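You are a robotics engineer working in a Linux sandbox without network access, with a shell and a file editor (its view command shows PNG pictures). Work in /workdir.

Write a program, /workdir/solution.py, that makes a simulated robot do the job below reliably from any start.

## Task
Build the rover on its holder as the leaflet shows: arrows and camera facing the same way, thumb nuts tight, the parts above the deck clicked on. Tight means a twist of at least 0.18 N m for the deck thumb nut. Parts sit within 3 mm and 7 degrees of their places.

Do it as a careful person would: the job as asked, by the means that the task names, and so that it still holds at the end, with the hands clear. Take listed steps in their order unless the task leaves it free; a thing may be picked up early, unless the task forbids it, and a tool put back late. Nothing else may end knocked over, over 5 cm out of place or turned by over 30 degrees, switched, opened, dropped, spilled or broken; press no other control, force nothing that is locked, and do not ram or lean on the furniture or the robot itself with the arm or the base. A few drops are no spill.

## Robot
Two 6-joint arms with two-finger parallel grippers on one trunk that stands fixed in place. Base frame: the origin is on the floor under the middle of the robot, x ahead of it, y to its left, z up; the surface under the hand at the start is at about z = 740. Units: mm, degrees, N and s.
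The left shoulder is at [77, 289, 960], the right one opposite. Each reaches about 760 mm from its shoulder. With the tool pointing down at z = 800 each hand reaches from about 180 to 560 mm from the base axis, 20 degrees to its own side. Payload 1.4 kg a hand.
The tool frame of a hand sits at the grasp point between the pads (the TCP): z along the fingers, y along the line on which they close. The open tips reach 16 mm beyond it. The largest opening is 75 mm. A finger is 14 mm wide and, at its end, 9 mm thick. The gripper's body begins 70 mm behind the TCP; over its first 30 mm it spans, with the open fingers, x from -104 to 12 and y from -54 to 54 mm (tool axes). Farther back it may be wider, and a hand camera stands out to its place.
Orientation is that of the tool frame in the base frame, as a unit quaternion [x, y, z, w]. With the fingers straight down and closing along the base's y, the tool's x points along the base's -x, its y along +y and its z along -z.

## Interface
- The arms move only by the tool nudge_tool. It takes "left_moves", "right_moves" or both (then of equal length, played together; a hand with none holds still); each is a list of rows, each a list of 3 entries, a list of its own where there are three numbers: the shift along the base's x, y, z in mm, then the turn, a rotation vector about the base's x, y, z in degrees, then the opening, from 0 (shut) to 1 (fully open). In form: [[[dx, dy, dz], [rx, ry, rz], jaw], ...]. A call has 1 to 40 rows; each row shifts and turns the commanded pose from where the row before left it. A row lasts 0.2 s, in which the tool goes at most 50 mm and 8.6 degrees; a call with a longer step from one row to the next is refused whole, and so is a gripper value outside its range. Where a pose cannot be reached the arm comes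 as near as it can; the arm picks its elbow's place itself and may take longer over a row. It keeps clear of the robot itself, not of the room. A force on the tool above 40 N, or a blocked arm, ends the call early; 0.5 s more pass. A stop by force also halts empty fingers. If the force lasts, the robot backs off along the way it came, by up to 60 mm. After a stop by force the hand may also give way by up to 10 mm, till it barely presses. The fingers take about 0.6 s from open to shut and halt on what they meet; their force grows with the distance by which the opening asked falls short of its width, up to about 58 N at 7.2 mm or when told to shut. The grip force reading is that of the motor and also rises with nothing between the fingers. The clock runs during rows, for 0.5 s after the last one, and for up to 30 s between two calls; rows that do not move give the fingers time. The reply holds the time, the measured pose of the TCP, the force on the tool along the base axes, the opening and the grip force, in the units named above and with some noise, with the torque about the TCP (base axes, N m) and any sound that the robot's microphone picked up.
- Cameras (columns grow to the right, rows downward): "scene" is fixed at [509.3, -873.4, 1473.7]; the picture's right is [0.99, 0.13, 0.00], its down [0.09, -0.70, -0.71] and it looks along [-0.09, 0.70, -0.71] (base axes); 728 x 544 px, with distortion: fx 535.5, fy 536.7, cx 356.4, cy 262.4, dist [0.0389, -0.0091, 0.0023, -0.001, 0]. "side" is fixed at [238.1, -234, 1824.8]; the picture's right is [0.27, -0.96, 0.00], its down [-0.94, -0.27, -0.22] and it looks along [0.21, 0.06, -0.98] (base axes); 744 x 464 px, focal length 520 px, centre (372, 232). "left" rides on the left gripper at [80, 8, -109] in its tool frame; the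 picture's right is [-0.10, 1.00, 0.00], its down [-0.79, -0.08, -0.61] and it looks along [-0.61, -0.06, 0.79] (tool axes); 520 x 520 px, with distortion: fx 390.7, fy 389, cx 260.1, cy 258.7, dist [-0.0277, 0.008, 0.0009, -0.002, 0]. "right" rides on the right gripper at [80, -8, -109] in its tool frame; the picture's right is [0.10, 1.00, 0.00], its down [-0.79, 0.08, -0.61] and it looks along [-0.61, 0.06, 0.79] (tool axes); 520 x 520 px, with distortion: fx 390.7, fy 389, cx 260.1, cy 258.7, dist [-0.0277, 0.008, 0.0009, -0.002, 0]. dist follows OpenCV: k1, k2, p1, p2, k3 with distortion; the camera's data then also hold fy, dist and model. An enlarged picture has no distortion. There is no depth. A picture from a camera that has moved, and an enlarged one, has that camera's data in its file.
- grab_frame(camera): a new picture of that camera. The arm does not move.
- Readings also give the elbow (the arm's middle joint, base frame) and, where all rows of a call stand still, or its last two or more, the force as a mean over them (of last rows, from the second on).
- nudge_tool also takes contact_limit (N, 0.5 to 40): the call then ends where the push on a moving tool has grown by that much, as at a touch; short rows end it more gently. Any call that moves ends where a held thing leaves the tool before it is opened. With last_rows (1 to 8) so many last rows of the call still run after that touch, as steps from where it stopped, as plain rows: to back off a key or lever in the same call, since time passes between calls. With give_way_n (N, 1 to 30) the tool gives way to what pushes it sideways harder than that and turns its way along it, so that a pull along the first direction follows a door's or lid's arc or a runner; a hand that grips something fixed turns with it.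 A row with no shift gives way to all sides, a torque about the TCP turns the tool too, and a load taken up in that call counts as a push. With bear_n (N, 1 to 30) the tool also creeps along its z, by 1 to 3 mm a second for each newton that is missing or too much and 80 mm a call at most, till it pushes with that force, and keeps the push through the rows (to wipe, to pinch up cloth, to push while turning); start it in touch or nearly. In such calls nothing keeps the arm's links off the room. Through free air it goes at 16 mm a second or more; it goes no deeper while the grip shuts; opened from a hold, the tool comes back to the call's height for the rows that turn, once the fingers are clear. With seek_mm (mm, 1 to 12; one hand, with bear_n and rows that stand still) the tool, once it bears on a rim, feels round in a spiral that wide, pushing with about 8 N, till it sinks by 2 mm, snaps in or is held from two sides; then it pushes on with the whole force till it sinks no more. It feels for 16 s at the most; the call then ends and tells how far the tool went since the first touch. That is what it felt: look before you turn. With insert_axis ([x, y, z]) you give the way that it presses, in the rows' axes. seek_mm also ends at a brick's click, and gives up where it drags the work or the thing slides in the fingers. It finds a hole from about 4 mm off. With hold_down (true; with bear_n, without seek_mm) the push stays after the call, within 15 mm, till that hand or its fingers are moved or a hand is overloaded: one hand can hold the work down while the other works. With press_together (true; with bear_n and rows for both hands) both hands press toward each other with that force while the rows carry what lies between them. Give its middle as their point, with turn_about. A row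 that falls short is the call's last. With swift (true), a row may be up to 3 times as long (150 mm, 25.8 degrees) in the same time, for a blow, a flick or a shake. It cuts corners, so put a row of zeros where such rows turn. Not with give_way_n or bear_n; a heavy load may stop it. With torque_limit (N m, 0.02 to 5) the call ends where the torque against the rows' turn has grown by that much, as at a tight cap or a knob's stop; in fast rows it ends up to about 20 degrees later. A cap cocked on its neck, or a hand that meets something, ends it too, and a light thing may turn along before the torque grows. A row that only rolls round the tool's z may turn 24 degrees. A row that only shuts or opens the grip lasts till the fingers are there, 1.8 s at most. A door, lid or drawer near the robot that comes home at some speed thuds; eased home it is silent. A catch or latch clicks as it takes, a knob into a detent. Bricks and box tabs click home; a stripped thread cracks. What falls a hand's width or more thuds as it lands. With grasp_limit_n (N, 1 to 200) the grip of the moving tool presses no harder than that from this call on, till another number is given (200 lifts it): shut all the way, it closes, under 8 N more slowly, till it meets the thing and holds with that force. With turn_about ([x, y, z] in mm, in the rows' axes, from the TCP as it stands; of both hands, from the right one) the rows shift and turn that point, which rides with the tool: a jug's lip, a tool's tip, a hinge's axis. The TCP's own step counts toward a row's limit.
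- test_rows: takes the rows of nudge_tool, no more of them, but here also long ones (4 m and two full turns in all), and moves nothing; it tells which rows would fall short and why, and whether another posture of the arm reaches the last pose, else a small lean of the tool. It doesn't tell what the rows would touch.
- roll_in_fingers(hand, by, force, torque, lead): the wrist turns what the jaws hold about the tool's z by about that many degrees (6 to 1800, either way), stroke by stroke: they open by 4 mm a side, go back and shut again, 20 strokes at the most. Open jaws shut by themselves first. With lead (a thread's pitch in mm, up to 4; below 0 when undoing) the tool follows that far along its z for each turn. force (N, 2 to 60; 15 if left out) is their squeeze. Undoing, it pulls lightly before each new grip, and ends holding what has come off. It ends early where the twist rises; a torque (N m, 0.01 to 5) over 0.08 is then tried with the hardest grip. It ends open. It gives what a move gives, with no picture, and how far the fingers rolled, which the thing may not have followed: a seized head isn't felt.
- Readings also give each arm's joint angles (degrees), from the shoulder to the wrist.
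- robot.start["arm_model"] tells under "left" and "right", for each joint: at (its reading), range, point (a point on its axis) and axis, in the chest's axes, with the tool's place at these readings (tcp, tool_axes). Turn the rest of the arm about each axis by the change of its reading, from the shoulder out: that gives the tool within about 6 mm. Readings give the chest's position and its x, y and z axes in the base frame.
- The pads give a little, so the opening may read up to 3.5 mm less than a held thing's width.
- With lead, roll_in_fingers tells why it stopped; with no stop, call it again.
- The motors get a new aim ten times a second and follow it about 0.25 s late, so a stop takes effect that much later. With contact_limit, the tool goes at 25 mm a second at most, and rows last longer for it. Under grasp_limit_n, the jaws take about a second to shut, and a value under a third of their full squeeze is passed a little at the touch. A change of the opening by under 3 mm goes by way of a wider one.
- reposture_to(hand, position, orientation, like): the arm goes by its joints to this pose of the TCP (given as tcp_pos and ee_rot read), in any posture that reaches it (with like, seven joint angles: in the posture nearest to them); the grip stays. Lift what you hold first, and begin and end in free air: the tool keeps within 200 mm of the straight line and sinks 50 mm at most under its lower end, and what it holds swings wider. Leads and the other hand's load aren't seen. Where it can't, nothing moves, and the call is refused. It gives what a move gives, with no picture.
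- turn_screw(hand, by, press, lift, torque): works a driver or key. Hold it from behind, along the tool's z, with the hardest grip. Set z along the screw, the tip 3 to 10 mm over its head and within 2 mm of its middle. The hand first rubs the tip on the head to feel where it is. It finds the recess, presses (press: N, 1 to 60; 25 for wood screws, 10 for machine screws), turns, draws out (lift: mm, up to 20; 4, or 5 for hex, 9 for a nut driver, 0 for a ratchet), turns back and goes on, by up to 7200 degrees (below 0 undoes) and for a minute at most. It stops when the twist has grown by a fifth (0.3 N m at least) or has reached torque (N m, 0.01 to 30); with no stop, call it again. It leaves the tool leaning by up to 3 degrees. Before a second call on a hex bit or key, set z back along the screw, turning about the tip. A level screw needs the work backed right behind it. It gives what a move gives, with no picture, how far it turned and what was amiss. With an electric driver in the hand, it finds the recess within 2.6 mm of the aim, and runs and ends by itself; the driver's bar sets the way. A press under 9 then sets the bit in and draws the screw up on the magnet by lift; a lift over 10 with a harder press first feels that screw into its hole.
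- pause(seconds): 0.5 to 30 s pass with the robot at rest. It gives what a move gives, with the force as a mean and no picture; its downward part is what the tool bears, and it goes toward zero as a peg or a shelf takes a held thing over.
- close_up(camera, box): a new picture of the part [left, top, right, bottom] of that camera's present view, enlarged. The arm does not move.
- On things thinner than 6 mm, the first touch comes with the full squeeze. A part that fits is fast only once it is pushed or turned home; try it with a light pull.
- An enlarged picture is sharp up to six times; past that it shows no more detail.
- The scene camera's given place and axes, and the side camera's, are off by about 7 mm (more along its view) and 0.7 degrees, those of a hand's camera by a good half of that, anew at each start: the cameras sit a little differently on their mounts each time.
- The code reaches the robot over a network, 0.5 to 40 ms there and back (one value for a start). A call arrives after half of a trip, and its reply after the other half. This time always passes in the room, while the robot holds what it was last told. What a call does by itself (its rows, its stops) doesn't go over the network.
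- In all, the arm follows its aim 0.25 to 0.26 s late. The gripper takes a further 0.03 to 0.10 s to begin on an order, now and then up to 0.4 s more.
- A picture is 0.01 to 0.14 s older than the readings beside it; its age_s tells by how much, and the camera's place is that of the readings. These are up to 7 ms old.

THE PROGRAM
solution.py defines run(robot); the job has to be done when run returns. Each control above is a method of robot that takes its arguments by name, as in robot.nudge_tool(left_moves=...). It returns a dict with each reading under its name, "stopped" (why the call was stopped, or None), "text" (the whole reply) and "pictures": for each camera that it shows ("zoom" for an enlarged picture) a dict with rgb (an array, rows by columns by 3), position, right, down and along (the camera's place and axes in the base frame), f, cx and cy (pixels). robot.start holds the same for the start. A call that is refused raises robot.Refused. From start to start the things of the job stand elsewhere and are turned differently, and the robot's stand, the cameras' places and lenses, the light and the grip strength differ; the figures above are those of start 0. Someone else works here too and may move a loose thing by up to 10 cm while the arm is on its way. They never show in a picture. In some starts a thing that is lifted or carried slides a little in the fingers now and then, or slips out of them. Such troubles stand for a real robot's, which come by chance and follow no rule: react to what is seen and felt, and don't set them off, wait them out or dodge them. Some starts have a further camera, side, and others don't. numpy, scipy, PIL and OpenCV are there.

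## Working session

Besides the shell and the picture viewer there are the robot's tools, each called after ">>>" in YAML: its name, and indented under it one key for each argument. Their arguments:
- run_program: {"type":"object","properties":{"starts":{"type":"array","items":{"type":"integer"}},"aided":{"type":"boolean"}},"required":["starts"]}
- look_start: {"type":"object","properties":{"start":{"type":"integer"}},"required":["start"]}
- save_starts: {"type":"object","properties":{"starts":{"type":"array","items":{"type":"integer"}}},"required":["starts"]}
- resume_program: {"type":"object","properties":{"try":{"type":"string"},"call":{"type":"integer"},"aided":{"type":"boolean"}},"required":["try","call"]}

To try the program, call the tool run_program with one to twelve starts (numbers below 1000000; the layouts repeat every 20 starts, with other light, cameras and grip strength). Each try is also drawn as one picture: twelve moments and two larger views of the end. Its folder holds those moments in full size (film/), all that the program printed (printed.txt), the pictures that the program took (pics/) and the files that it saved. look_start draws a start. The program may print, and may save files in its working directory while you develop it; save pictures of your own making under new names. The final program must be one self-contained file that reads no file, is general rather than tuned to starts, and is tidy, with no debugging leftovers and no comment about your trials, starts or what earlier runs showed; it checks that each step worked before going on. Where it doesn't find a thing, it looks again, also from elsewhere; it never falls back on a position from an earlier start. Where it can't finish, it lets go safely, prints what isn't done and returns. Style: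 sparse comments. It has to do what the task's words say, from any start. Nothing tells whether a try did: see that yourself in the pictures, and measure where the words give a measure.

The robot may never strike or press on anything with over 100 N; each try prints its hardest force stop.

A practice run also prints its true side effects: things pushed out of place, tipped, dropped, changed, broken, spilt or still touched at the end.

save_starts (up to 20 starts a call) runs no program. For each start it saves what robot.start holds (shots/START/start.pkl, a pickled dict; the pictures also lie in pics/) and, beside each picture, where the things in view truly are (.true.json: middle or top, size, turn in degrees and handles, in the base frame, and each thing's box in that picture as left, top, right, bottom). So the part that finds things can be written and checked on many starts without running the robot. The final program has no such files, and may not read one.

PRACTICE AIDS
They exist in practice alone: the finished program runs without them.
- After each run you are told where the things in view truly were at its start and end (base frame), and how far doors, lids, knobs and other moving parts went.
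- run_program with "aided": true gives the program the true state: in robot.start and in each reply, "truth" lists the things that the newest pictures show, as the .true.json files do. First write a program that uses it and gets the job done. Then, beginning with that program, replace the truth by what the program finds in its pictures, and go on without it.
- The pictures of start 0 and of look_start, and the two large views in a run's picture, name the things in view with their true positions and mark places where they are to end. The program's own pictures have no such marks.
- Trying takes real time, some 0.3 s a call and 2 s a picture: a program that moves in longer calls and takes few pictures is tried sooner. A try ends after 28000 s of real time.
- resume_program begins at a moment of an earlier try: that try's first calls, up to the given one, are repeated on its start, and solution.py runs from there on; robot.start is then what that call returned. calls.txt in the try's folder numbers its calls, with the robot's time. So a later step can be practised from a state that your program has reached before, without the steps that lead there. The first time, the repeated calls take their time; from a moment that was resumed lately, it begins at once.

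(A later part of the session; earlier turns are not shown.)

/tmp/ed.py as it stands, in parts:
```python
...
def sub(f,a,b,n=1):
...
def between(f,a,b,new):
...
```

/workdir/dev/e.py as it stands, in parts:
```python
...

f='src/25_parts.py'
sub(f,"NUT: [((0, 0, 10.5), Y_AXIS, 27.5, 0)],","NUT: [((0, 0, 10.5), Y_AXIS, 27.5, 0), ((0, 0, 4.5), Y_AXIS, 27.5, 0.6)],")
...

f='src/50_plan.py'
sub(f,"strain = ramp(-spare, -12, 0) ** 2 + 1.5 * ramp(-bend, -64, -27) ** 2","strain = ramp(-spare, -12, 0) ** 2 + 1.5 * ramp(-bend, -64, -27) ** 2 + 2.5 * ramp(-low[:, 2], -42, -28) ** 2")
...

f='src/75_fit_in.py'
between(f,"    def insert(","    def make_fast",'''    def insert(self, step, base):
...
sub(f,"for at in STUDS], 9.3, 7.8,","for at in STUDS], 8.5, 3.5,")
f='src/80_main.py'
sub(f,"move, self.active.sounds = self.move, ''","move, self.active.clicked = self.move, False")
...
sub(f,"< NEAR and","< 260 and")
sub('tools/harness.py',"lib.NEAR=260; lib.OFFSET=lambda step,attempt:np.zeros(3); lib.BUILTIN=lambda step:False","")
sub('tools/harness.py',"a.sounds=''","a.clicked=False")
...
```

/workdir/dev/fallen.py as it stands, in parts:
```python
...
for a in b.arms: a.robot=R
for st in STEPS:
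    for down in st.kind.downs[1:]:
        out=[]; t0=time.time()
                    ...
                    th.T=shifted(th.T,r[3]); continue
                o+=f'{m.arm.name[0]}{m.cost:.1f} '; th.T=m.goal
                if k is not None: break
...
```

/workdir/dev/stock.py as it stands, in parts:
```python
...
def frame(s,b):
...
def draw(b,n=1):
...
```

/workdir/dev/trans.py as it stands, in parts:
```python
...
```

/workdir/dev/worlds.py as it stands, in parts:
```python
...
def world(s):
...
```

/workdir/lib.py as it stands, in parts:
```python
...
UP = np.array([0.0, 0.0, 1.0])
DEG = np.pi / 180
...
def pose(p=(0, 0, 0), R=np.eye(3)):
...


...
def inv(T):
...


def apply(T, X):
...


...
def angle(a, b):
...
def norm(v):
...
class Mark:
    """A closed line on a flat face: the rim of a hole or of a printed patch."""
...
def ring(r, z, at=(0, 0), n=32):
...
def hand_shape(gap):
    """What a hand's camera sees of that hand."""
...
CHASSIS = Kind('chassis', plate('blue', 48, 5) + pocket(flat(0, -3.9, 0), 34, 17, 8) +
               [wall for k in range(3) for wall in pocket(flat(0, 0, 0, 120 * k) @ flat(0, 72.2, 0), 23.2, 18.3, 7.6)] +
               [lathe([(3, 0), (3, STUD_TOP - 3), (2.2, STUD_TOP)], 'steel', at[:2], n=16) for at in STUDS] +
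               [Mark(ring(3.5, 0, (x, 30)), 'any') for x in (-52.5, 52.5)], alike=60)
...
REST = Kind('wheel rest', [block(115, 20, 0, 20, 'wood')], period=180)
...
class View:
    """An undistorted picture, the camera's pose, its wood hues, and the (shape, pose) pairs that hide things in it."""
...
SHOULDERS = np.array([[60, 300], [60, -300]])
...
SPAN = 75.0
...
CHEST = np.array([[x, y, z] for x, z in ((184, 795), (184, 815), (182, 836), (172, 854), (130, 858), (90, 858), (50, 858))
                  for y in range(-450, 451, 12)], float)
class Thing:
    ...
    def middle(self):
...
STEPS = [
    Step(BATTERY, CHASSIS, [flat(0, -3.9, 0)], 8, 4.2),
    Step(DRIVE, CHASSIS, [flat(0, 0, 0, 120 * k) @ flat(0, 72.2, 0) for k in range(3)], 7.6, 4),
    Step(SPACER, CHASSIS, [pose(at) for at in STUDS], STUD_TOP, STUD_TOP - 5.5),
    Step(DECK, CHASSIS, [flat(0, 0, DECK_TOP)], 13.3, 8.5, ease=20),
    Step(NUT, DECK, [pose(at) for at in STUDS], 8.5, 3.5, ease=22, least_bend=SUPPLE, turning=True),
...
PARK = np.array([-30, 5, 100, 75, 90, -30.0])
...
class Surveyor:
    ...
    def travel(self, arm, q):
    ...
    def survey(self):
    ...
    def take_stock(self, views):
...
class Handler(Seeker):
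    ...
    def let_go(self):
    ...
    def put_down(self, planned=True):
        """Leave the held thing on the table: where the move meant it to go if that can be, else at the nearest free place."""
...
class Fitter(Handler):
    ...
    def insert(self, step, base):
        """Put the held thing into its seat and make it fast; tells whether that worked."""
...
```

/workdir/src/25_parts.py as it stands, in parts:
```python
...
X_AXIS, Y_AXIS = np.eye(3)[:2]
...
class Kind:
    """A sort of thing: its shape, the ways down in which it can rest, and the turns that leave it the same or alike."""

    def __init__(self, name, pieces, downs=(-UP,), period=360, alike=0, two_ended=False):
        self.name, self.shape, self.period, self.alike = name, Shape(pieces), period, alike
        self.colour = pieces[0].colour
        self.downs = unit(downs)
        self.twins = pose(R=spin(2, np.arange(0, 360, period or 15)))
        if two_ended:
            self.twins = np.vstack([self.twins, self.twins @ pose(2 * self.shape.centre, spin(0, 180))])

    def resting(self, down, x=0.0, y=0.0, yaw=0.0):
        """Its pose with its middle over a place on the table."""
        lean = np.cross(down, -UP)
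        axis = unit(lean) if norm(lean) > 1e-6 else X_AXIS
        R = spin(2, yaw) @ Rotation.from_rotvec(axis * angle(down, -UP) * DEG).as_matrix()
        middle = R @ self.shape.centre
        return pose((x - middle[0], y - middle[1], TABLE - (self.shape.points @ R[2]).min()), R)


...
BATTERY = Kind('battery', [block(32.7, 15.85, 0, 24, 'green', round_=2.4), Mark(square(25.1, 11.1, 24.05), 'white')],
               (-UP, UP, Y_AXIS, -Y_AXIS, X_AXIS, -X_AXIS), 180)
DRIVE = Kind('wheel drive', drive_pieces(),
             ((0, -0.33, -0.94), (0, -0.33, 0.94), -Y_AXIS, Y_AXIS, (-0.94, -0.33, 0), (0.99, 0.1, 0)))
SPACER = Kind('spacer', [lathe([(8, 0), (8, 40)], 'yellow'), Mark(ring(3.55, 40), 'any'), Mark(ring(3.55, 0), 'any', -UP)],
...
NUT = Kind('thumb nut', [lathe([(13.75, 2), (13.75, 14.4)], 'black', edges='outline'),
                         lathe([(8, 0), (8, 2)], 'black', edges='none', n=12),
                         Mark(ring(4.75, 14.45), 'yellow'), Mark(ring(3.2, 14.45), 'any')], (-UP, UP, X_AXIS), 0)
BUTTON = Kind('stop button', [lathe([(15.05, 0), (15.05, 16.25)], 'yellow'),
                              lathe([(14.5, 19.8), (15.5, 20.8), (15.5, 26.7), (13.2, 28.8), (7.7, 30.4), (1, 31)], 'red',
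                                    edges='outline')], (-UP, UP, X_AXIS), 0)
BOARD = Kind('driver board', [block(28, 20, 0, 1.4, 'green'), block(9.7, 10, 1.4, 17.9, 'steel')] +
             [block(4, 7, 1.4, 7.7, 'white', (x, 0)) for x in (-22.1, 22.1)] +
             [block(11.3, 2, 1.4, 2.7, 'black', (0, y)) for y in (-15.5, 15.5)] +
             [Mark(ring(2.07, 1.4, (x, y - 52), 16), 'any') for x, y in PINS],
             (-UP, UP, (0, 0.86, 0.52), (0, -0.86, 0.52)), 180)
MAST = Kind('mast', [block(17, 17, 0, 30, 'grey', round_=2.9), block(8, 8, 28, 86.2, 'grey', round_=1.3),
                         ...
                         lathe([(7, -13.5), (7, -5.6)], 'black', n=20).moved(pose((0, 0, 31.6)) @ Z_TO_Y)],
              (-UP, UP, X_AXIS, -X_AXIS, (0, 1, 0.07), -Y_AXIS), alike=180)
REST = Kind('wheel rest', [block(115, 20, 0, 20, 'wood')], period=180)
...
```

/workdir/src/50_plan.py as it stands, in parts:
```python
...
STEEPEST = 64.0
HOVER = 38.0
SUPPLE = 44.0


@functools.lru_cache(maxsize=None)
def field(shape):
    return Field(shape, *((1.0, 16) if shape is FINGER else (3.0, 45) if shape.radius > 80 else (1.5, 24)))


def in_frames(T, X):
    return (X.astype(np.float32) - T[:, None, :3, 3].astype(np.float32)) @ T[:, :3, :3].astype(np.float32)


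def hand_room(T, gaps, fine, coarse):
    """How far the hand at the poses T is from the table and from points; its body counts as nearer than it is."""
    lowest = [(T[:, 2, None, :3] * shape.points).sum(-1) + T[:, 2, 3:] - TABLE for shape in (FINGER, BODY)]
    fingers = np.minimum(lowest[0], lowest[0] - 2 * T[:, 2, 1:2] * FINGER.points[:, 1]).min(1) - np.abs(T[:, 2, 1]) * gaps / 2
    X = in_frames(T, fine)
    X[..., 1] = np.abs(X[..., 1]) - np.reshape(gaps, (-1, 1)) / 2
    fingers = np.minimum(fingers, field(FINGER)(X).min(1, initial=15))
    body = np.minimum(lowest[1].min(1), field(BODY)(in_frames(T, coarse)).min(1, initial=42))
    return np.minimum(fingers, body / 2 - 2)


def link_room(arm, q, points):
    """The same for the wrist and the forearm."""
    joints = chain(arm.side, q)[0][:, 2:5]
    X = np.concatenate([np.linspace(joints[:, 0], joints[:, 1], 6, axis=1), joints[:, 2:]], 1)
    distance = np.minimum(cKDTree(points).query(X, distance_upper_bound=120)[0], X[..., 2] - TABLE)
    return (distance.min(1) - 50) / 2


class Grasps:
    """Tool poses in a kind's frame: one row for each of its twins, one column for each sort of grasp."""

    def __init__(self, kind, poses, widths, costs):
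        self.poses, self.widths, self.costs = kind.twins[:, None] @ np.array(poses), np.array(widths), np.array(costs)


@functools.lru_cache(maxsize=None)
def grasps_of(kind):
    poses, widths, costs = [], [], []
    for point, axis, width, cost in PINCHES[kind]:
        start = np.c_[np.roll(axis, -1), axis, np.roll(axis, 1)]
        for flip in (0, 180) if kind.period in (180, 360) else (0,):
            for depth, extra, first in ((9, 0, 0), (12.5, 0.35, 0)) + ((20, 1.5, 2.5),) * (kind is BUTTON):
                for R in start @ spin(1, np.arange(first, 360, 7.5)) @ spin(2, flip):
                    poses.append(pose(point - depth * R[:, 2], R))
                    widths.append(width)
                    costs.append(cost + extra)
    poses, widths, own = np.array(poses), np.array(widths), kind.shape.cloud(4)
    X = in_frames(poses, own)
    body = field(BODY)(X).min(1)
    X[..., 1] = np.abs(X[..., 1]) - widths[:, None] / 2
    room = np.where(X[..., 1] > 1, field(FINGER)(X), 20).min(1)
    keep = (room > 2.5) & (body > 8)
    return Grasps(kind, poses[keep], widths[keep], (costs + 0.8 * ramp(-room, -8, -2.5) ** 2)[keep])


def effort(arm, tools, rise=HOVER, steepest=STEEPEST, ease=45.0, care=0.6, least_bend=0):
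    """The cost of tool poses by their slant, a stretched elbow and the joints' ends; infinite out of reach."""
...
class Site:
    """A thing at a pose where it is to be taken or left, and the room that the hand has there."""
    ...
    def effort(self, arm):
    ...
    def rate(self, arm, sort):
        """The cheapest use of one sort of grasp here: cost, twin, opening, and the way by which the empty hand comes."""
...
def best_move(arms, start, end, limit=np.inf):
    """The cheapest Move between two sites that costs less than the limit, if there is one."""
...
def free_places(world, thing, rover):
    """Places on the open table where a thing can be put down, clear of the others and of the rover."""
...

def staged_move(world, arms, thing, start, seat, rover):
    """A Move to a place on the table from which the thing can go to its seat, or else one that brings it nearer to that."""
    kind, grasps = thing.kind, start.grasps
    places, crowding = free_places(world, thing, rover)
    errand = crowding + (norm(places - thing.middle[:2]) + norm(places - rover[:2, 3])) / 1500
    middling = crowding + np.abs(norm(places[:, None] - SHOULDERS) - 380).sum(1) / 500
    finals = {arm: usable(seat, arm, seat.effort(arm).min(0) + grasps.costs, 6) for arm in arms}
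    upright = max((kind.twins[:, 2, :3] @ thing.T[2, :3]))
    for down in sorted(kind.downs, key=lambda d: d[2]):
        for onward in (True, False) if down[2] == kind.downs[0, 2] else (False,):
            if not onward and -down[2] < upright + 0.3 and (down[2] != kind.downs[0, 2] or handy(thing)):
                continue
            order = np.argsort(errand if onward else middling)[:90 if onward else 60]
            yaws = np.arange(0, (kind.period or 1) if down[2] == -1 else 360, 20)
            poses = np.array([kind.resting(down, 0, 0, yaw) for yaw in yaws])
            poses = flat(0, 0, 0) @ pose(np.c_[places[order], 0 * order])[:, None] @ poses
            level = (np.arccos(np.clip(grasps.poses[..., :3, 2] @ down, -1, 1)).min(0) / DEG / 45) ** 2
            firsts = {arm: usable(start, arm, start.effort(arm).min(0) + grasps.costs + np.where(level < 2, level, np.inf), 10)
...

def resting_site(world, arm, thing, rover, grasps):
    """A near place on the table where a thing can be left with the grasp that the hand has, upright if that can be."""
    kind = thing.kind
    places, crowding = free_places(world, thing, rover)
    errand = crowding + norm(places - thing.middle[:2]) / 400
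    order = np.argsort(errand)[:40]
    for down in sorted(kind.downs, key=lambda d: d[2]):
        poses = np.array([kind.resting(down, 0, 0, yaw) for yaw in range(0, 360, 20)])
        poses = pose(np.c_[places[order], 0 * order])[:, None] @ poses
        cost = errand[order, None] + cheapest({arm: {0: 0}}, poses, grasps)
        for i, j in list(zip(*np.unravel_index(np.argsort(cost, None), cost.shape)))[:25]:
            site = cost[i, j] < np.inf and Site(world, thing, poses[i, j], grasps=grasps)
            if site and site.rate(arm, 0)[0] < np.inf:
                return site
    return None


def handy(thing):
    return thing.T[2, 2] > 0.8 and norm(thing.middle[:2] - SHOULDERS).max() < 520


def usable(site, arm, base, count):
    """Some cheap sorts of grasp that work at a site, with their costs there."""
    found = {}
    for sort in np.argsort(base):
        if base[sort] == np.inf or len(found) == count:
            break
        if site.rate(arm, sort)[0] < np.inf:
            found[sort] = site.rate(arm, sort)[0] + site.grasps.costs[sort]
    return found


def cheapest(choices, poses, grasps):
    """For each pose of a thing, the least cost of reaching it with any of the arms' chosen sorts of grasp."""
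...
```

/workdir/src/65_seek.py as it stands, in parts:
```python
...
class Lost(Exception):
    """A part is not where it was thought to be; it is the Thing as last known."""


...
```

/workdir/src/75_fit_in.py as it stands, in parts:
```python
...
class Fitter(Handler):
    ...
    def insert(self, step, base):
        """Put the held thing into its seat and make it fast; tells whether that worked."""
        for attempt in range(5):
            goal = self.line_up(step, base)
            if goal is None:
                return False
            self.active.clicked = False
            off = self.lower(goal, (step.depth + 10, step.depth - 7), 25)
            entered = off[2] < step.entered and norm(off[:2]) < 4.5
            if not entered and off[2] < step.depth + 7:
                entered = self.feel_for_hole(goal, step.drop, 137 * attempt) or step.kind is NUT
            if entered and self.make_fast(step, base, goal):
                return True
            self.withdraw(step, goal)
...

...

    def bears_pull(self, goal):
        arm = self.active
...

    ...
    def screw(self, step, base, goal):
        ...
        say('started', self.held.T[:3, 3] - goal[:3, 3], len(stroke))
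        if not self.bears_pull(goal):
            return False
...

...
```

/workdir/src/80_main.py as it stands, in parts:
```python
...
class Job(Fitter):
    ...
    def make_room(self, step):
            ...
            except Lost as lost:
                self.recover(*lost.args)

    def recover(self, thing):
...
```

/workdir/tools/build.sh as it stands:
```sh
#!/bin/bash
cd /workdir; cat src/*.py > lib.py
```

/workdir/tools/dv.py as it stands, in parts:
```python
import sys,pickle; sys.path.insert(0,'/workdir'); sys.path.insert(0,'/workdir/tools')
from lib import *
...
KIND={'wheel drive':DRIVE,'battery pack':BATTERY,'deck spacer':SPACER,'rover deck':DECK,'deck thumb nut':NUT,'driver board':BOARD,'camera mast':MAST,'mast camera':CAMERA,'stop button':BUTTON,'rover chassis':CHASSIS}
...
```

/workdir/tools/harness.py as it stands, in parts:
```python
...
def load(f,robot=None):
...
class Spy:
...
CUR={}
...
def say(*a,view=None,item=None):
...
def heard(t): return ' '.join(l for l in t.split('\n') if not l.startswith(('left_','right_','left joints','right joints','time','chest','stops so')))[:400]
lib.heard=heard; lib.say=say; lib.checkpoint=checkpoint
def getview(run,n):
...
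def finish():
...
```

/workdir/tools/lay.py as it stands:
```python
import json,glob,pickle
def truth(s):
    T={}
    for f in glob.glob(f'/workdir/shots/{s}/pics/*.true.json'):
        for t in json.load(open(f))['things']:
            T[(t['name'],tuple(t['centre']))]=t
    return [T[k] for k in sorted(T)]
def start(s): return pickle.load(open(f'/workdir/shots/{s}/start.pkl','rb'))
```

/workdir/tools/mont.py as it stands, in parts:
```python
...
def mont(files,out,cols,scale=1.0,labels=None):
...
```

```bash
cd /workdir; cat > /tmp/e1.py <<'E'
import sys; sys.path.insert(0,'/workdir/tools')
from ed import *
sub('src/50_plan.py',"for depth, extra, first in ((9, 0, 0), (12.5, 0.35, 0)) + ((20, 1.5, 2.5),) * (kind is BUTTON):",
 "for depth, extra, first in ((9, 0, 0), (12.5, 0.35, 0), (15.5, 1.6, 3.75)) + ((20, 1.5, 2.5),) * (kind is BUTTON):")
E
python3 /tmp/e1.py; cat tools/ed.py; ./py dev/trans.py
```

```text
import re
def sub(f,a,b,n=1):
    s=open(f).read(); assert a in s,(f,a[:60]); open(f,'w').write(s.replace(a,b) if n==0 else s.replace(a,b,n))
def between(f,a,b,new):
    s=open(f).read(); i=s.index(a); j=s.index(b,i) if b else len(s); open(f,'w').write(s[:i]+new+s[j:])
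battery (2, 1152)
    [-0.0 -0.0 -1.0]    0(224)  999(  0)   52(  6)   52(  6)   45( 28)   45( 28)
    [0.0 0.0 1.0]  999(  0)    0(124)  999(  0)  999(  0)   45( 14)   45( 14)
    [0.0 1.0 0.0]   52(  6)  999(  0)    0(296)    0(296)   45( 28)   45( 28)
    [-0.0 -1.0 -0.0]   52(  6)  999(  0)    0(296)    0(296)   45( 28)   45( 28)
    [1.0 0.0 0.0]   45( 28)   45( 14)   45( 28)   45( 28)    0(504)    0(504)
    [-1.0 -0.0 -0.0]   45( 28)   45( 14)   45( 28)   45( 28)    0(504)    0(504)
wheel drive (1, 973)
    [0.0 -0.3 -0.9]    1(230)  999(  0)   37( 35)  999(  0)  999(  0)   52(  5)
    [0.0 -0.3 0.9]  999(  0)    1(128)   37( 34)  999(  0)  999(  0)  999(  0)
    [-0.0 -1.0 -0.0]   37( 35)   37( 34)    0( 99)  999(  0)   41(  1)  999(  0)
    [0.0 1.0 0.0]  999(  0)  999(  0)  999(  0)    0(278)   64(  1)   43( 17)
    [-0.9 -0.3 0.0]  999(  0)  999(  0)   41(  1)   64(  1)    1( 76)  999(  0)
    [1.0 0.1 0.0]   52(  5)  999(  0)  999(  0)   43( 17)  999(  0)    2(123)
spacer (48, 432)
    [-0.0 -0.0 -1.0]    0(199)   49(  6)
    [1.0 0.0 0.0]   49(  6)    0(114)
deck (1, 161)
    [-0.0 -0.0 -1.0]    0(128)
thumb nut (24, 288)
    [-0.0 -0.0 -1.0]    0( 35)  999(  0)  999(  0)
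    [0.0 0.0 1.0]  999(  0)    0( 31)  999(  0)
    [1.0 0.0 0.0]  999(  0)  999(  0)    0(144)
stop button (24, 576)
    [-0.0 -0.0 -1.0]    0(147)  999(  0)   49( 14)
    [0.0 0.0 1.0]  999(  0)    0(127)   50( 11)
    [1.0 0.0 0.0]   49( 14)   50( 11)    0(300)
driver board (2, 219)
    [-0.0 -0.0 -1.0]    0(142)  999(  0)  999(  0)  999(  0)
    [0.0 0.0 1.0]  999(  0)  999(  0)  999(  0)  999(  0)
    [0.0 0.9 0.5]  999(  0)  999(  0)  999(  0)  999(  0)
    [0.0 -0.9 0.5]  999(  0)  999(  0)  999(  0)  999(  0)
mast (4, 304)
    [-0.0 -0.0 -1.0]    0(116)   45( 33)   52( 11)
    [1.0 0.0 0.0]   45( 33)    0(186)    7(160)
    [1.0 0.0 0.2]   52( 11)    7(160)    0(169)
camera (1, 438)
    [-0.0 -0.0 -1.0]    0(162)  999(  0)   45(  6)   45(  6)   53(  1)   49(  5)
    [0.0 0.0 1.0]  999(  0)    0( 74)  999(  0)  999(  0)   48(  3)   52(  2)
    [1.0 0.0 0.0]   45(  6)  999(  0)    0( 40)  999(  0)  999(  0)  999(  0)
    [-1.0 -0.0 -0.0]   45(  6)  999(  0)  999(  0)    0( 40)  999(  0)  999(  0)
    [0.0 1.0 0.1]   53(  1)   48(  3)  999(  0)  999(  0)    0( 52)  999(  0)
    [-0.0 -1.0 -0.0]   49(  5)   52(  2)  999(  0)  999(  0)  999(  0)    0( 74)
```

```bash
cd /workdir; cat > /tmp/e1.py <<'E'
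import sys; sys.path.insert(0,'/workdir/tools')
from ed import *
f='src/25_parts.py'
sub(f,'''"""A sort of thing: its shape, the ways down in which it can rest, and the turns that leave it the same or alike."""''',
 '''"""A sort of thing: its shape, its ways down at rest (the easiest to right first), and turns that leave it same or alike."""''')
sub(f,"(-UP, UP, Y_AXIS, -Y_AXIS, X_AXIS, -X_AXIS), 180)","(-UP, Y_AXIS, X_AXIS, UP), 180)")
sub(f,"((0, -0.33, -0.94), (0, -0.33, 0.94), -Y_AXIS, Y_AXIS, (-0.94, -0.33, 0), (0.99, 0.1, 0)))",
      "((0, -0.33, -0.94), -Y_AXIS, (0.99, 0.1, 0), (-0.94, -0.33, 0), (0, -0.33, 0.94), Y_AXIS))")
sub(f,"Mark(ring(3.2, 14.45), 'any')], (-UP, UP, X_AXIS), 0)","Mark(ring(3.2, 14.45), 'any')], (-UP, X_AXIS, UP), 0)")
sub(f,"edges='outline')], (-UP, UP, X_AXIS), 0)","edges='outline')], (-UP, X_AXIS, UP), 0)")
sub(f,"(-UP, UP, (0, 0.86, 0.52), (0, -0.86, 0.52)), 180)","(-UP, (0, 0.86, 0.52), UP), 180)")
sub(f,"(-UP, UP, X_AXIS, -X_AXIS, (0, 1, 0.07), -Y_AXIS), alike=180)","(-UP, X_AXIS, -X_AXIS, -Y_AXIS, (0, 1, 0.07), UP), alike=180)")
sub(f,'''    def resting(self, down,''','''    def posture(self, T):
        """The number of the way down that is nearest to a pose."""
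        return int(np.argmax(((T @ self.twins)[:, 2, :3] @ -self.downs.T).max(0)))

    def resting(self, down,''')
f='src/50_plan.py'
between(f,"def staged_move(","def resting_site(",'''def awkwardness(kind, T):
    """How far a lying thing's top is turned away from the robot, from 0 to 1; it is righted from its top."""
    level = norm(T[..., :2, 2])
    return (level + (T[..., None, :, :] @ kind.twins)[..., 0, 2].min(-1)) / 2 * (level > 0.7)


def staged_move(world, arms, thing, start, seat, rover):
    """A Move to a place on the table from which the thing can go to its seat, or else one that brings it nearer to that."""
    kind, grasps, posture = thing.kind, start.grasps, thing.kind.posture(thing.T)
    places, crowding = free_places(world, thing, rover)
    direct = crowding + (norm(places - thing.middle[:2]) + norm(places - rover[:2, 3])) / 1500
    middling = crowding + np.abs(norm(places[:, None] - SHOULDERS) - 380).sum(1) / 500
    finals = {arm: usable(seat, arm, seat.effort(arm).min(0) + grasps.costs, 6) for arm in arms}
    handy = awkwardness(kind, thing.T) < 0.12 and norm(thing.middle[:2] - SHOULDERS).max() < 520
    for down, onward in [(kind.downs[0], True)] + [(down, False) for down in kind.downs[:posture + (not handy)]]:
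        errand = direct if onward else middling
        order = np.argsort(errand)[:90 if onward else 60]
        poses = np.array([kind.resting(down, 0, 0, yaw) for yaw in range(0, (kind.period or 1) if down[2] == -1 else 360, 20)])
        able = hand_room((poses[0] @ grasps.poses).reshape(-1, 4, 4), np.tile(grasps.widths, len(kind.twins)), CHEST[:0], CHEST[:0])
        slants = np.arccos(np.clip(grasps.poses[..., :3, 2] @ down, -1, 1)) / DEG
        level = np.where((able.reshape(slants.shape) > 1.5) & (slants < STEEPEST), (slants / 45) ** 2, np.inf).min(0)
        firsts = {arm: usable(start, arm, start.effort(arm).min(0) + grasps.costs + level, 10) for arm in arms}
        errand = errand[order, None] + 8 * awkwardness(kind, poses)
        poses = pose(np.c_[places[order], 0 * order])[:, None] @ poses
        cost = errand + cheapest(firsts, poses, grasps) + (cheapest(finals, poses, grasps) if onward else 0)
        best, limit = None, np.inf
        for tried in range(50):
            i, j = np.unravel_index(np.argmin(cost), cost.shape)
            if cost[i, j] >= limit - 0.15 or best and tried > 13:
                break
            cost[norm(places[order] - places[order[i]]) < 40] += 0.1
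            cost[:, j] += 0.05
            cost[i, j] = np.inf
            site = Site(world, thing, poses[i, j])
            move = best_move(arms, start, site)
            after = move and onward and best_move(arms, site, seat)
            if move and (after or not onward):
                total = errand[i, j] + move.cost + (after.cost if onward else 0)
                if total < limit:
                    best, limit = move, total
        if best:
            best.cost = limit + (0 if onward else 3)
            return best
    return None


''')
between(f,"def handy(thing):","def usable(","")
sub(f,"    for down in sorted(kind.downs, key=lambda d: d[2]):\n        poses = np.array([kind.resting(down, 0, 0, yaw) for yaw in range(0, 360, 20)])","    for down in kind.downs:\n        poses = np.array([kind.resting(down, 0, 0, yaw) for yaw in range(0, 360, 20)])")
sub('dev/fallen.py',"o+=f'{m.arm.name[0]}{m.cost:.1f} '","o+=f'{m.arm.name[0]}{m.cost:.1f}>{st.kind.posture(m.goal)} '")
sub('dev/fallen.py',"for st in STEPS:\n    for down in st.kind.downs[1:]:","for st in STEPS:\n    for down in st.kind.downs[1:] if st.kind not in (BOARD,NUT) else ():")
E
python3 /tmp/e1.py; tools/build.sh; (timeout 560 ./py dev/fallen.py 1 > /tmp/f1.txt 2>&1 &) ; sleep 3; timeout 550 ./py dev/fallen.py 6 1 > /tmp/f6.txt 2>&1; cat /tmp/f1.txt /tmp/f6.txt
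```

```text
battery [0.0 1.0 0.0] l5.4>0 r0.5>0  | l5.4>0 r0.5>0  4s
battery [1.0 0.0 0.0] r3.3>0 r0.4>0  | r6.4>1 l5.7>0 r0.5>0  3s
battery [0.0 0.0 1.0] r8.9>2 l3.9>0 r0.5>0  | l7.5>2 r4.9>0 r0.5>0  3s
wheel drive [-0.0 -1.0 -0.0] r3.7>0  | r3.7>0  3s
wheel drive [1.0 0.1 0.0] l7.1>0 r0.6>0  | l4.2>2 r4.1>2 r4.1>2 r4.1>2 r4.1>2 r4.1>2 **LOOP** 3s
wheel drive [-0.9 -0.3 0.0] l7.7>1 r3.8>0  | r8.5>1 l3.4>0 l0.8>0  1s
wheel drive [0.0 -0.3 0.9] r8.3>1 l3.3>0 l0.8>0  | r7.0>1 r3.5>0 l0.8>0  1s
wheel drive [0.0 1.0 0.0] r7.6>2 r4.7>0 r0.5>0  | l5.6>2 r4.1>2 r4.1>2 r4.1>2 r4.1>2 r4.1>2 **LOOP** 4s
spacer [1.0 0.0 0.0] r4.3>1 dr6.0>0  | r5.4>0  12s
stop button [1.0 0.0 0.0] l3.7>1 ddddd**LOOP** | l4.5>0 r0.4>0  14s
battery [0.0 1.0 0.0] l3.8>1 r5.9>0 r0.4>0  | l6.4>0 r0.9>0  4s
battery [1.0 0.0 0.0] l4.2>0 r0.4>0  | r8.1>1 r6.0>0 r0.4>0  2s
battery [0.0 0.0 1.0] l9.3>2 l3.2>0 r0.4>0  | l4.3>3 l8.1>2 l3.2>0 r0.4>0  3s
wheel drive [-0.0 -1.0 -0.0] r3.7>0  | l4.2>0 r0.9>0  4s
wheel drive [1.0 0.1 0.0] l4.4>2 r6.7>0 r0.8>0  | l4.0>2 r6.7>0 r0.8>0  2s
wheel drive [-0.9 -0.3 0.0] l8.1>1 l4.1>0 r0.8>0  | l8.3>1 l4.1>0 r0.8>0  1s
wheel drive [0.0 -0.3 0.9] r5.2>4 r9.4>1 l3.9>0 r0.8>0  | l8.0>1 l4.0>0  2s
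wheel drive [0.0 1.0 0.0] l10.3>3 l3.8>3 l8.1>1 l4.1>0 r0.8>0  | l5.8>2 l7.0>0 r0.8>0  2s
spacer [1.0 0.0 0.0] l4.6>0 r0.2>0  | r4.9>1 r5.4>0  10s
stop button [1.0 0.0 0.0] r3.3>1 l4.4>0 r0.4>0  | r3.4>1 l4.4>0 r0.4>0  12s
stop button [0.0 0.0 1.0] r7.1>1 r6.8>0  | r7.1>1 r6.8>0  6s
mast [1.0 0.0 0.0] l3.9>0 r0.0>0  | r3.6>1 l2.2>0 r0.0>0  2s
mast [1.0 0.0 0.2] r3.5>0 r0.0>0  | r3.7>1 l2.2>0 r0.0>0  1s
camera [1.0 0.0 0.0] l3.2>0 r0.1>0  | r4.2>1 l3.2>0 r0.1>0  1s
camera [-1.0 -0.0 -0.0] r3.8>0 r0.1>0  | r4.9>2 r3.6>0  0s
camera [-0.0 -1.0 -0.0] r3.3>3 r2.7>0 r0.1>0  | r2.8>0 r0.1>0  1s
camera [0.0 1.0 0.1] r5.3>4 r5.1>0 r0.1>0  | r4.1>4 r5.1>0 r0.1>0  1s
camera [0.0 0.0 1.0] r6.9>4 dr5.1>0 r0.1>0  | r7.7>3 r2.8>0 r0.1>0  1s
```

```bash
cd /workdir; cat > /tmp/e1.py <<'E'
import sys; sys.path.insert(0,'/workdir/tools')
from ed import *
f='src/50_plan.py'
sub(f,"handy = awkwardness(kind, thing.T) < 0.12 and norm(","handy = posture == 0 and norm(")
sub(f,"        errand = errand[order, None] + 8 * awkwardness(kind, poses)\n",
"        again = posture > 0 and kind.posture(poses[0]) == posture\n        errand = errand[order, None] + 8 * awkwardness(kind, poses) + again * CHANCE.uniform(0, 2.5, len(poses))\n")
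sub(f,"SUPPLE = 44.0\n","SUPPLE = 44.0\nCHANCE = np.random.default_rng(0)\n")
E
python3 /tmp/e1.py; tools/build.sh; cat /tmp/f1.txt | tail -8; (timeout 300 ./py dev/fallen.py 1 > /tmp/f1.txt 2>&1 &) ; sleep 3; timeout 300 ./py dev/fallen.py 14 2 > /tmp/f6.txt 2>&1; sleep 20; cat /tmp/f1.txt /tmp/f6.txt | awk '{ if (length($0)>85 || /LOOP|NONE|Err/) print }'; wc -l /tmp/f1.txt /tmp/f6.txt; cat dev/fake.py
```

```text
spacer [1.0 0.0 0.0] r4.3>1 dr6.0>0  | r5.4>0  12s
stop button [1.0 0.0 0.0] l3.7>1 ddddd**LOOP** | l4.5>0 r0.4>0  14s
stop button [0.0 0.0 1.0] r8.5>1 l4.4>0 r0.4>0  | r8.5>1 l4.4>0 r0.4>0  11s
mast [1.0 0.0 0.0] l2.4>0 r0.0>0  | l2.4>0 r0.0>0  1s
mast [1.0 0.0 0.2] l4.1>1 l3.5>0 r0.0>0  | l4.2>1 l3.5>0 r0.0>0  2s
camera [1.0 0.0 0.0] r3.3>0 r0.1>0  | l3.3>0 r0.1>0  1s
camera [-1.0 -0.0 -0.0] l4.3>2 ddddd**LOOP** | r4.0>2 r3.8>0  5s
camera [-0.0 -1.0 -0.0] r5.5>3 r2.7>0 r0.1>0  | l2.9>0 r0.1>0  1s
battery [0.0 0.0 1.0] r5.0>3 l7.2>2 l7.1>1 l5.9>0 r0.6>0  | l7.2>2 l7.1>1 l5.9>0 r0.6>0  4s
wheel drive [0.0 -0.3 0.9] l5.6>4 l6.1>1 l4.1>0 l0.8>0  | r7.0>4 r8.6>1 l3.8>0 l0.8>0  1s
stop button [1.0 0.0 0.0] l3.9>1 r3.7>1 r4.2>1 l4.2>1 l4.4>1 l4.4>0 **LOOP** | l4.2>1 r3.7>1 l4.1>1 l4.3>1 l3.6>1 l4.0>1 **LOOP** 18s
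stop button [0.0 0.0 1.0] r7.6>1 r3.7>1 l3.7>1 l3.4>1 l3.3>1 l4.2>1 **LOOP** | l7.2>1 l3.4>1 l3.4>1 l3.5>1 l4.2>1 l3.9>1 **LOOP** 17s
camera [-0.0 -1.0 -0.0] r2.8>0 r0.0>0  | l3.7>3 l4.1>3 l3.2>3 r3.2>3 r3.6>3 r4.3>3 **LOOP** 2s
camera [0.0 0.0 1.0] r7.2>3 r3.7>3 r5.2>3 r3.2>3 l4.7>3 l2.7>0 **LOOP** | r7.2>3 r4.2>3 r3.3>3 r3.3>3 r4.0>3 r3.6>3 **LOOP** 3s
  19 /tmp/f1.txt
  18 /tmp/f6.txt
  37 total
# offline: planning part of make_room for all layouts
from harness import *
sys.path.insert(0,'dev'); from worlds import world
class R: t=0
for s in map(int,sys.argv[1:]):
    b=world(s); w=b.world; out=[]; t0=time.time(); lib.say=lambda *a,**k:None
    for a in b.arms: a.robot=R
    def take(m): b.move=m; out.append(f'{m.thing.kind.name[-6:]}>{m.arm.name[0]}{m.cost:.1f}'); return True
    def put(planned=True): b.move.thing.T=b.move.goal
    def drag(th):
        r=best_drag(w,b.arms,th,b.chassis.T); out.append(f'{th.kind.name[-6:]} drag {r[3][:2].round() if r else "**NONE**"}')
        if r: th.T=shifted(th.T,r[3])
        return bool(r)
    b.take,b.put_down,b.drag=take,put,drag; b.hunt=lambda *a,**k:False
    for st in STEPS[1:]: b.make_room(st)
    out.append(f'| {time.time()-t0:.0f}s |'); n=0
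    try:
      for st in STEPS:
        for i in range(12):
            seats=b.open_seats(st)
            if not seats: break
            m,k=choose(w,b.arms,st,w.loose(st.kind),seats,b.chassis.T)
            if m is None: b.free(w.loose(st.kind)); continue
            n+=1; m.thing.T=m.goal
            if m.cost>4.4: out.append(f'{st.kind.name[-6:]} c{m.cost:.1f}')
            if k is not None: m.thing.T=seats[k]; m.thing.loose=False; b.fitted[st.kind,k]=m.thing
        else: out.append('**LOOP**'); break
    except Unfinished as e: out.append(f'**{e}**')
    print(s,n,f'{time.time()-t0:.0f}s','; '.join(out),flush=True)
```

```bash
cd /workdir; cat > /tmp/e1.py <<'E'
import sys; sys.path.insert(0,'/workdir/tools')
from ed import *
f='src/50_plan.py'
sub(f,"CHANCE = np.random.default_rng(0)\n","")
between(f,"def awkwardness(","def resting_site(",'''@functools.lru_cache(maxsize=None)
def slant_costs(kind, posture):
    """For each sort of grasp, the cost of its slant where the thing rests so on the bare table."""
    grasps, nothing = grasps_of(kind), np.zeros((0, 3))
    tools = kind.resting(kind.downs[posture]) @ grasps.poses
    room = np.array([hand_room(row, np.minimum(grasps.widths + 9, SPAN), nothing, nothing) for row in tools])
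    slants = angle(tools[..., :3, 2], -UP)
    return np.where((room > 1.5) & (slants < STEEPEST), (slants / 45) ** 2, np.inf).min(0)


def staged_move(world, arms, thing, start, seat, rover):
    """A Move to a place on the table from which the thing can go to its seat, or else one that brings it nearer to that."""
    kind, grasps, present = thing.kind, start.grasps, thing.kind.posture(thing.T)
    places, crowding = free_places(world, thing, rover)
    direct = crowding + (norm(places - thing.middle[:2]) + norm(places - rover[:2, 3])) / 1500
    middling = crowding + np.abs(norm(places[:, None] - SHOULDERS) - 380).sum(1) / 500
    handy = present == 0 and norm(thing.middle[:2] - SHOULDERS).max() < 520
    for posture, onward in [(0, True)] + [(posture, False) for posture in range(present + (not handy))]:
        errand = direct if onward else middling
        order = np.argsort(errand)[:90 + 110 * (posture > 0)]
        yaws = np.arange(0, 360 if posture else kind.period or 1, 20)
        poses = pose(np.c_[places[order], 0 * order])[:, None] @ np.array([kind.resting(kind.downs[posture], yaw=y) for y in yaws])
        base = grasps.costs + slant_costs(kind, posture)
        firsts = {arm: usable(start, arm, start.effort(arm).min(0) + base, 10) for arm in arms}
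        if onward:
            nexts = {arm: usable(seat, arm, seat.effort(arm).min(0) + base, 6) for arm in arms}
        elif posture:
            base = grasps.costs + np.min([slant_costs(kind, k) for k in range(posture)], 0)
            sorts = np.argsort(base + slant_costs(kind, posture))[:6]
            nexts = {arm: {sort: base[sort] for sort in sorts} for arm in arms}
        cost = errand[order, None] + cheapest(firsts, poses, grasps) + (cheapest(nexts, poses, grasps) if onward or posture else 0)
        best, limit = None, np.inf
        for tried in range(50):
            i, j = np.unravel_index(np.argmin(cost), cost.shape)
            if cost[i, j] >= limit - 0.15 or best and tried > 13:
                break
            cost[norm(places[order] - places[order[i]]) < 40] += 0.1
            cost[:, j] += 0.05
            cost[i, j] = np.inf
            site = Site(world, thing, poses[i, j])
            move = best_move(arms, start, site)
            total = errand[order[i]] + (move.cost if move else np.inf)
            if move and onward:
                total += getattr(best_move(arms, site, seat), 'cost', np.inf)
            elif move and posture:
                total += min(own + site.rate(arm, sort)[0] for arm in arms for sort, own in nexts[arm].items())
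            if total < limit:
                best, limit = move, total
        if best:
            best.cost = limit + (0 if onward else 3)
            return best
    return None


''')
E
python3 /tmp/e1.py; tools/build.sh; (timeout 400 ./py dev/fallen.py 1 > /tmp/f1.txt 2>&1 &) ; sleep 3; timeout 400 ./py dev/fallen.py 14 2 > /tmp/f6.txt 2>&1; sleep 20; cat /tmp/f1.txt /tmp/f6.txt | awk '{ if (length($0)>80 || /LOOP|NONE|Err/) print }'; wc -l /tmp/f1.txt /tmp/f6.txt
```

```text
wheel drive [-0.9 -0.3 0.0] l10.0>1 l3.5>0 l0.8>0  | r8.0>3 l10.0>1 l3.5>0 l0.8>0  2s
wheel drive [0.0 1.0 0.0] r6.2>5 l8.6>2 l5.2>0 r0.9>0  | r8.9>2 l5.2>0 r0.9>0  3s
  18 /tmp/f1.txt
  18 /tmp/f6.txt
  36 total
```

```bash
cd /workdir; sleep 30; cat /tmp/f1.txt | tail -12; tail -8 /tmp/f6.txt; (timeout 520 ./py dev/fake.py 0 1 2 3 4 5 6 7 8 9 > /tmp/k1.txt 2>&1 &) ; sleep 3; timeout 520 ./py dev/fake.py 10 11 12 13 14 15 16 17 18 19 > /tmp/k2.txt 2>&1; cat /tmp/k1.txt /tmp/k2.txt
```

```text
wheel drive [0.0 -0.3 0.9] r8.6>1 l3.2>0 r0.6>0  | l8.0>1 r3.7>0  1s
wheel drive [0.0 1.0 0.0] r9.6>2 l4.8>0 r0.6>0  | l8.6>2 l4.8>0 l0.8>0  3s
spacer [1.0 0.0 0.0] r5.4>0  | r5.4>0  20s
stop button [1.0 0.0 0.0] l6.6>1 l4.4>0 r0.4>0  | l4.5>0 r0.4>0  11s
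stop button [0.0 0.0 1.0] r9.5>1 l4.4>0 r0.4>0  | r9.5>1 l4.4>0 r0.4>0  11s
mast [1.0 0.0 0.0] l2.4>0 r0.0>0  | l2.4>0 r0.0>0  1s
mast [1.0 0.0 0.2] l5.5>1 l2.3>0 r0.0>0  | l5.5>1 l2.3>0 r0.0>0  1s
camera [1.0 0.0 0.0] r3.3>0 r0.1>0  | l3.3>0 r0.1>0  1s
camera [-1.0 -0.0 -0.0] l6.7>2 r3.6>0  | r6.6>2 l3.2>0 r0.1>0  1s
camera [-0.0 -1.0 -0.0] r7.4>3 l2.8>0 r0.1>0  | l2.9>0 r0.1>0  1s
camera [0.0 1.0 0.1] r8.6>4 l5.0>0 r0.1>0  | l9.0>4 l5.0>0 r0.1>0  2s
camera [0.0 0.0 1.0] r9.8>3 l2.8>0 r0.1>0  | r9.4>3 l2.8>0 r0.1>0  1s
stop button [0.0 0.0 1.0] r9.5>1 l4.4>0 r0.4>0  | l9.4>1 l4.4>0 r0.4>0  17s
mast [1.0 0.0 0.0] r2.2>0 r0.0>0  | r5.6>1 l2.3>0 r0.0>0  1s
mast [1.0 0.0 0.2] r3.7>0 r0.0>0  | r4.6>0 r0.0>0  1s
camera [1.0 0.0 0.0] r3.3>0 r0.1>0  | r3.2>0 r0.0>0  1s
camera [-1.0 -0.0 -0.0] l3.9>0 r0.0>0  | r6.6>2 l3.1>0 r0.0>0  1s
camera [-0.0 -1.0 -0.0] r2.8>0 r0.0>0  | r5.6>3 l2.7>0 r0.0>0  2s
camera [0.0 1.0 0.1] l5.1>0 r0.1>0  | r8.6>4 l5.1>0 r0.1>0  2s
camera [0.0 0.0 1.0] r9.2>3 l2.7>0 r0.0>0  | r9.3>3 l2.7>0 r0.0>0  2s
0 18 13s  board>r2.4; | 5s |;  drive c6.5; mb nut c4.6
1 19 11s | 0s |; mb nut c5.2
2 21 8s  board>r3.0; | 1s |
3 19 15s | 0s |; button c7.8
4 17 11s | 0s |;  drive c5.3; mb nut c5.4
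5 19 10s | 0s |;  drive c5.9
6 19 15s  board>r3.4; | 1s |;  drive c5.8
7 20 11s | 0s |;  drive drag [-69.  40.];  drive c5.9
8 18 12s | 0s |
9 24 14s | 1s |;  drive c5.9;  drive c5.2;  board c4.9
10 23 20s | 3s |; mb nut drag [-13. -48.]; mb nut drag [ 0. 80.]; mb nut drag [-25.   0.]; mb nut drag [-69.  40.]; mb nut c4.9; mast c5.6
11 21 14s  board drag [-21. -77.]; | 3s |
12 21 16s  board drag [-40.  69.]; | 6s |;  board c5.1; camera c5.9
13 20 10s | 0s |;  drive c5.8;  drive c4.5
14 18 13s mb nut>r1.2; | 4s |;  drive c6.6
15 17 13s | 0s |
16 19 10s | 0s |
17 19 11s mb nut>r2.3; | 3s |; mb nut c5.6
18 20 19s  board drag [ 21. -77.]; | 6s |; spacer c5.2
19 19 13s  board drag [-21.  77.]; | 2s |; button drag [-69. -40.]
```

```bash
cd /workdir; cat >> src/80_main.py <<'E'

    def clear_hands(self):
        """Leave what is held where it is fast, or else on the table, and draw the arm back."""
        if self.held and self.bears_pull():
            self.let_go()
        elif self.held:
            self.put_down(planned=False)
        if self.active:
            self.travel(self.active, PARK)

    def left_to_do(self):
        counts = {step.kind.name: sum((step.kind, k) not in self.fitted for k in range(len(step.seats))) for step in STEPS}
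        return ', '.join(f'{count} x {name}' for name, count in counts.items() if count)


def attempt(action):
    """Tells whether the action ran to its end."""
    try:
        action()
    except Exception as problem:
        say('FAILED', traceback.format_exc())
        print(f'Interrupted: {problem}')
        return False
    return True


def run(robot):
    job = Job(robot)
    if attempt(job.survey):
        for _ in range(3):
            if attempt(job.build) or not attempt(job.clear_hands):
                break
    attempt(job.clear_hands)
    print(f'Not fitted: {job.left_to_do()}.' if job.left_to_do() else 'The rover is built.')
E
cat > /tmp/e1.py <<'E'
import sys; sys.path.insert(0,'/workdir/tools')
from ed import *
f='src/75_fit_in.py'
sub(f,"def bears_pull(self, goal):","def bears_pull(self):")
sub(f,"self.bears_pull(goal)","self.bears_pull()")
sub(f,"for attempt in range(5):","for count in range(5):")
sub(f,"137 * attempt","137 * count")
sub('src/65_seek.py','''    """A part is not where it was thought to be; it is the Thing as last known."""
''','''    """A part is not where it was thought to be."""

    def __init__(self, thing):
        super().__init__(f'a {thing.kind.name} is not where it was')
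        self.thing = thing
''')
sub('src/80_main.py',"self.recover(*lost.args)","self.recover(lost.thing)",0)
sub('tools/harness.py',"lib.heard=heard;","lib.traceback=traceback; lib.heard=heard;")
E
python3 /tmp/e1.py; tools/build.sh
cat > /tmp/stub.py <<'E'
import sys; sys.path[:0]=['/workdir','/workdir/tools']
from harness import *
import resource
def run(robot):
    CUR['log']=open('say.txt','w'); spy=CUR['spy']=Spy(robot)
    try: lib.run(spy)
    finally: finish(); print('rss',resource.getrusage(0).ru_maxrss//1024)
E
cp /tmp/stub.py solution.py; head -c 1500 runs/036_start120/calls.txt; ls runs/036_start120 | head -20 | tr '\n' ' '; du -sh runs; df -h /workdir /tmp | cat; cat dev/stock.py | head -50
```

```text
1 0.8 s reposture_to
2 2.5 s nudge_tool
3 3.3 s reposture_to
4 6.9 s nudge_tool
5 10.4 s nudge_tool
6 10.4 s close_up
7 13.2 s nudge_tool
8 13.2 s close_up
9 16.0 s nudge_tool
10 16.1 s close_up
11 19.2 s nudge_tool
12 19.3 s close_up
13 22.2 s nudge_tool
14 22.3 s close_up
15 25.2 s nudge_tool
16 25.3 s close_up
17 28.3 s nudge_tool
18 29.0 s reposture_to
19 32.0 s nudge_tool
20 32.0 s close_up
21 35.2 s nudge_tool
22 35.2 s close_up
23 38.2 s nudge_tool
24 38.2 s close_up
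25 41.4 s nudge_tool
26 41.4 s close_up
27 44.4 s nudge_tool
28 44.4 s close_up
29 47.4 s nudge_tool
30 47.4 s close_up
31 50.4 s nudge_tool
32 50.5 s close_up
33 58.8 s nudge_tool
34 58.9 s close_up
35 64.3 s nudge_tool
36 64.3 s close_up
37 65.7 s reposture_to
38 70.3 s nudge_tool
39 70.3 s close_up
40 76.2 s nudge_tool
41 76.3 s close_up
42 80.4 s nudge_tool
43 80.4 s close_up
44 87.4 s nudge_tool
45 87.4 s close_up
46 92.5 s nudge_tool
47 93.2 s reposture_to
48 98.2 s nudge_tool
49 98.2 s close_up
50 101.9 s nudge_tool
51 101.9 s close_up
52 105.3 s nudge_tool
53 105.3 s close_up
54 110.2 s nudge_tool
55 110.2 s close_up
56 118.5 s nudge_tool
57 118.5 s close_up
58 119.8 s reposture_to
59 123.6 s nudge_tool
60 123.7 s close_up
61 154.5 s nudge_tool
62 155.2 s reposture_to
63 158.8 s nudge_tool
64 158.8 s close_up
65 162.5 s nudge_tool
66 162.5 s close_up
67 164.6 s nudge_tool
68 164.6 s close_up
69 166.3 s nudge_tool
70 166.4 s close_up
71 168.1 s nudge_tool
72 168.1 s close_up
73 169.8 s nudge_tool
74calls.pkl calls.txt ck1003.pkl ck1023.pkl ck103.pkl ck1052.pkl ck1067.pkl ck1091.pkl ck120.pkl ck138.pkl ck174.pkl ck192.pkl ck207.pkl ck219.pkl ck238.pkl ck255.pkl ck332.pkl ck357.pkl ck408.pkl ck429.pkl 5.3G	runs
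Filesystem      Size  Used Avail Use% Mounted on
/dev/vda        252G  6.8G   75G   9% /
/dev/vda        252G  6.8G   75G   9% /
from harness import *
from dv import ov,mont,KIND,true_pose
from lay import truth
CH={3:(400,-230,-90),4:(438,14,-135),6:(450,-180,-90),8:(450,-230,-90),14:(400,-180,-90),15:(400,-180,-90),18:(400,-180,-90)}
def frame(s,b):
    c=CH.get(s%20,(450,-130,-90)); return b.chassis.T@inv(flat(c[0],c[1],768,c[2])@flat(0,4,0))
def draw(b,n=1):
    im=np.zeros(GRID.shape[:2]+(3,),'u1'); w=b.world; im[w.open_table>0]=(190,160,110); im[w.fixtures]=(90,90,90); im=cv2.resize(im,None,fx=1.5,fy=1.5,interpolation=0)
    P=lambda X:((X[...,:2]-GRID[0,0])/2)[...,::-1].round().astype('i4')
    col=dict(blue=(40,80,220),white=(255,255,255),black=(0,0,0),green=(0,160,0),yellow=(255,230,0),red=(255,0,0),grey=(130,130,130),steel=(200,200,220),wood=(255,130,0))
    for t in sorted(w.things,key=lambda t:t.middle[2]):
        for so in t.shape.solids: cv2.fillConvexPoly(im,cv2.convexHull(P(apply(t.T,so.points))),col[so.colour])
    for d in w.doubts: cv2.circle(im,P(d[0]).tolist(),6,(255,0,255),1)
    return im[::-1,::-1].copy()
if __name__=='__main__':
    ims=[]
    for s in map(int,sys.argv[1:]):
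        b,V,n=load(f'runs/017_start{s}/survey.pkl'); V=[View(p,T,w,[(hand_shape(75),tool)]) for p,T,w,tool in V]; t0=time.time()
        b.take_stock(V); dump(b,f'/tmp/w{s}.pkl'); F=frame(s,b); left=[t for t in truth(s) if t['name'] in KIND and 'chassis' not in t['name']]; out=[]; errs=[]
        for th in b.world.things:
            k=th.kind; c=apply(inv(F),th.middle)
            if k in(CHASSIS,REST): continue
            t=[t for t in left if KIND[t['name']] is k and norm(c-t['centre'])<18]
            if t:
                left.remove(t[0]); e=pose_twist(inv(true_pose(t[0]))@inv(F)@th.T); a=abs(wrap(e[5],k.period)) if k.period else 0; errs.append(norm(c-t[0]['centre']))
                if a>5 or norm(e[3:5])>6 and k.period or th.trust<.5: out.append(f'{k.name} err {e.round().tolist()} {th.trust:.2f}')
            else: out.append(f'FALSE {k.name} {c.round()} {th.trust:.2f}')
        print(s,round(time.time()-t0),np.round([np.median(errs),max(errs)],1),out,'MISSED',[(t['name'],t['centre']) for t in left],'doubts',len(b.world.doubts)); ims.append(draw(b))
    mont(ims,f'v/a{sys.argv[1]}.png',2)
```

```bash
cd /workdir; cat > dev/stock2.py <<'E'
from harness import *
from dv import ov,mont,KIND,true_pose
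from lay import truth
sys.path.insert(0,'dev'); from stock import frame,draw
lib.say=lambda *a,**k:None
ims=[]
for s in map(int,sys.argv[1:]):
    b,V,n=load(f'runs/017_start{s}/survey.pkl'); V=[View(p,T,w,[(hand_shape(75),tool)]) for p,T,w,tool in V]; t0=time.time()
    b.take_stock(V); F=frame(s,b); left=[t for t in truth(s) if t['name'] in KIND and 'chassis' not in t['name']]; out=[]
    for th in b.world.things:
        k=th.kind; c=apply(inv(F),th.middle)
        if k is REST: out.append(('rest',c.round().tolist(),[t['centre'] for t in truth(s) if 'rest' in t['name']]))
        if k in(CHASSIS,REST): continue
        t=[t for t in left if KIND[t['name']] is k and norm(c-t['centre'])<18]
        if t: left.remove(t[0])
        else: out.append(f'FALSE {k.name} {c.round()}')
    print(s,round(time.time()-t0),out,'MISSED',[(t['name'],t['centre']) for t in left],'doubts',len(b.world.doubts)); ims.append(cv2.resize(draw(b),None,fx=.6,fy=.6,interpolation=cv2.INTER_AREA))
mont(ims,f'v/a.png',3)
E
./py dev/stock2.py 0 3 6 7 10 18
```

```text
0 13 [('rest', [555.0, 154.0, 749.0], [])] MISSED [] doubts 5
3 12 [('rest', [568.0, 100.0, 750.0], [])] MISSED [('stop button', [735.0, -569.0, 755.0])] doubts 11
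6 17 [('rest', [595.0, 98.0, 750.0], [[595.0, 93.0, 750.0]])] MISSED [('deck thumb nut', [339.0, -146.0, 747.0])] doubts 5
7 15 [('rest', [615.0, 146.0, 749.0], [])] MISSED [] doubts 5
10 14 [('rest', [617.0, 148.0, 750.0], [])] MISSED [('deck thumb nut', [778.0, 145.0, 747.0])] doubts 6
18 12 [('rest', [575.0, 54.0, 750.0], [])] MISSED [] doubts 5
```

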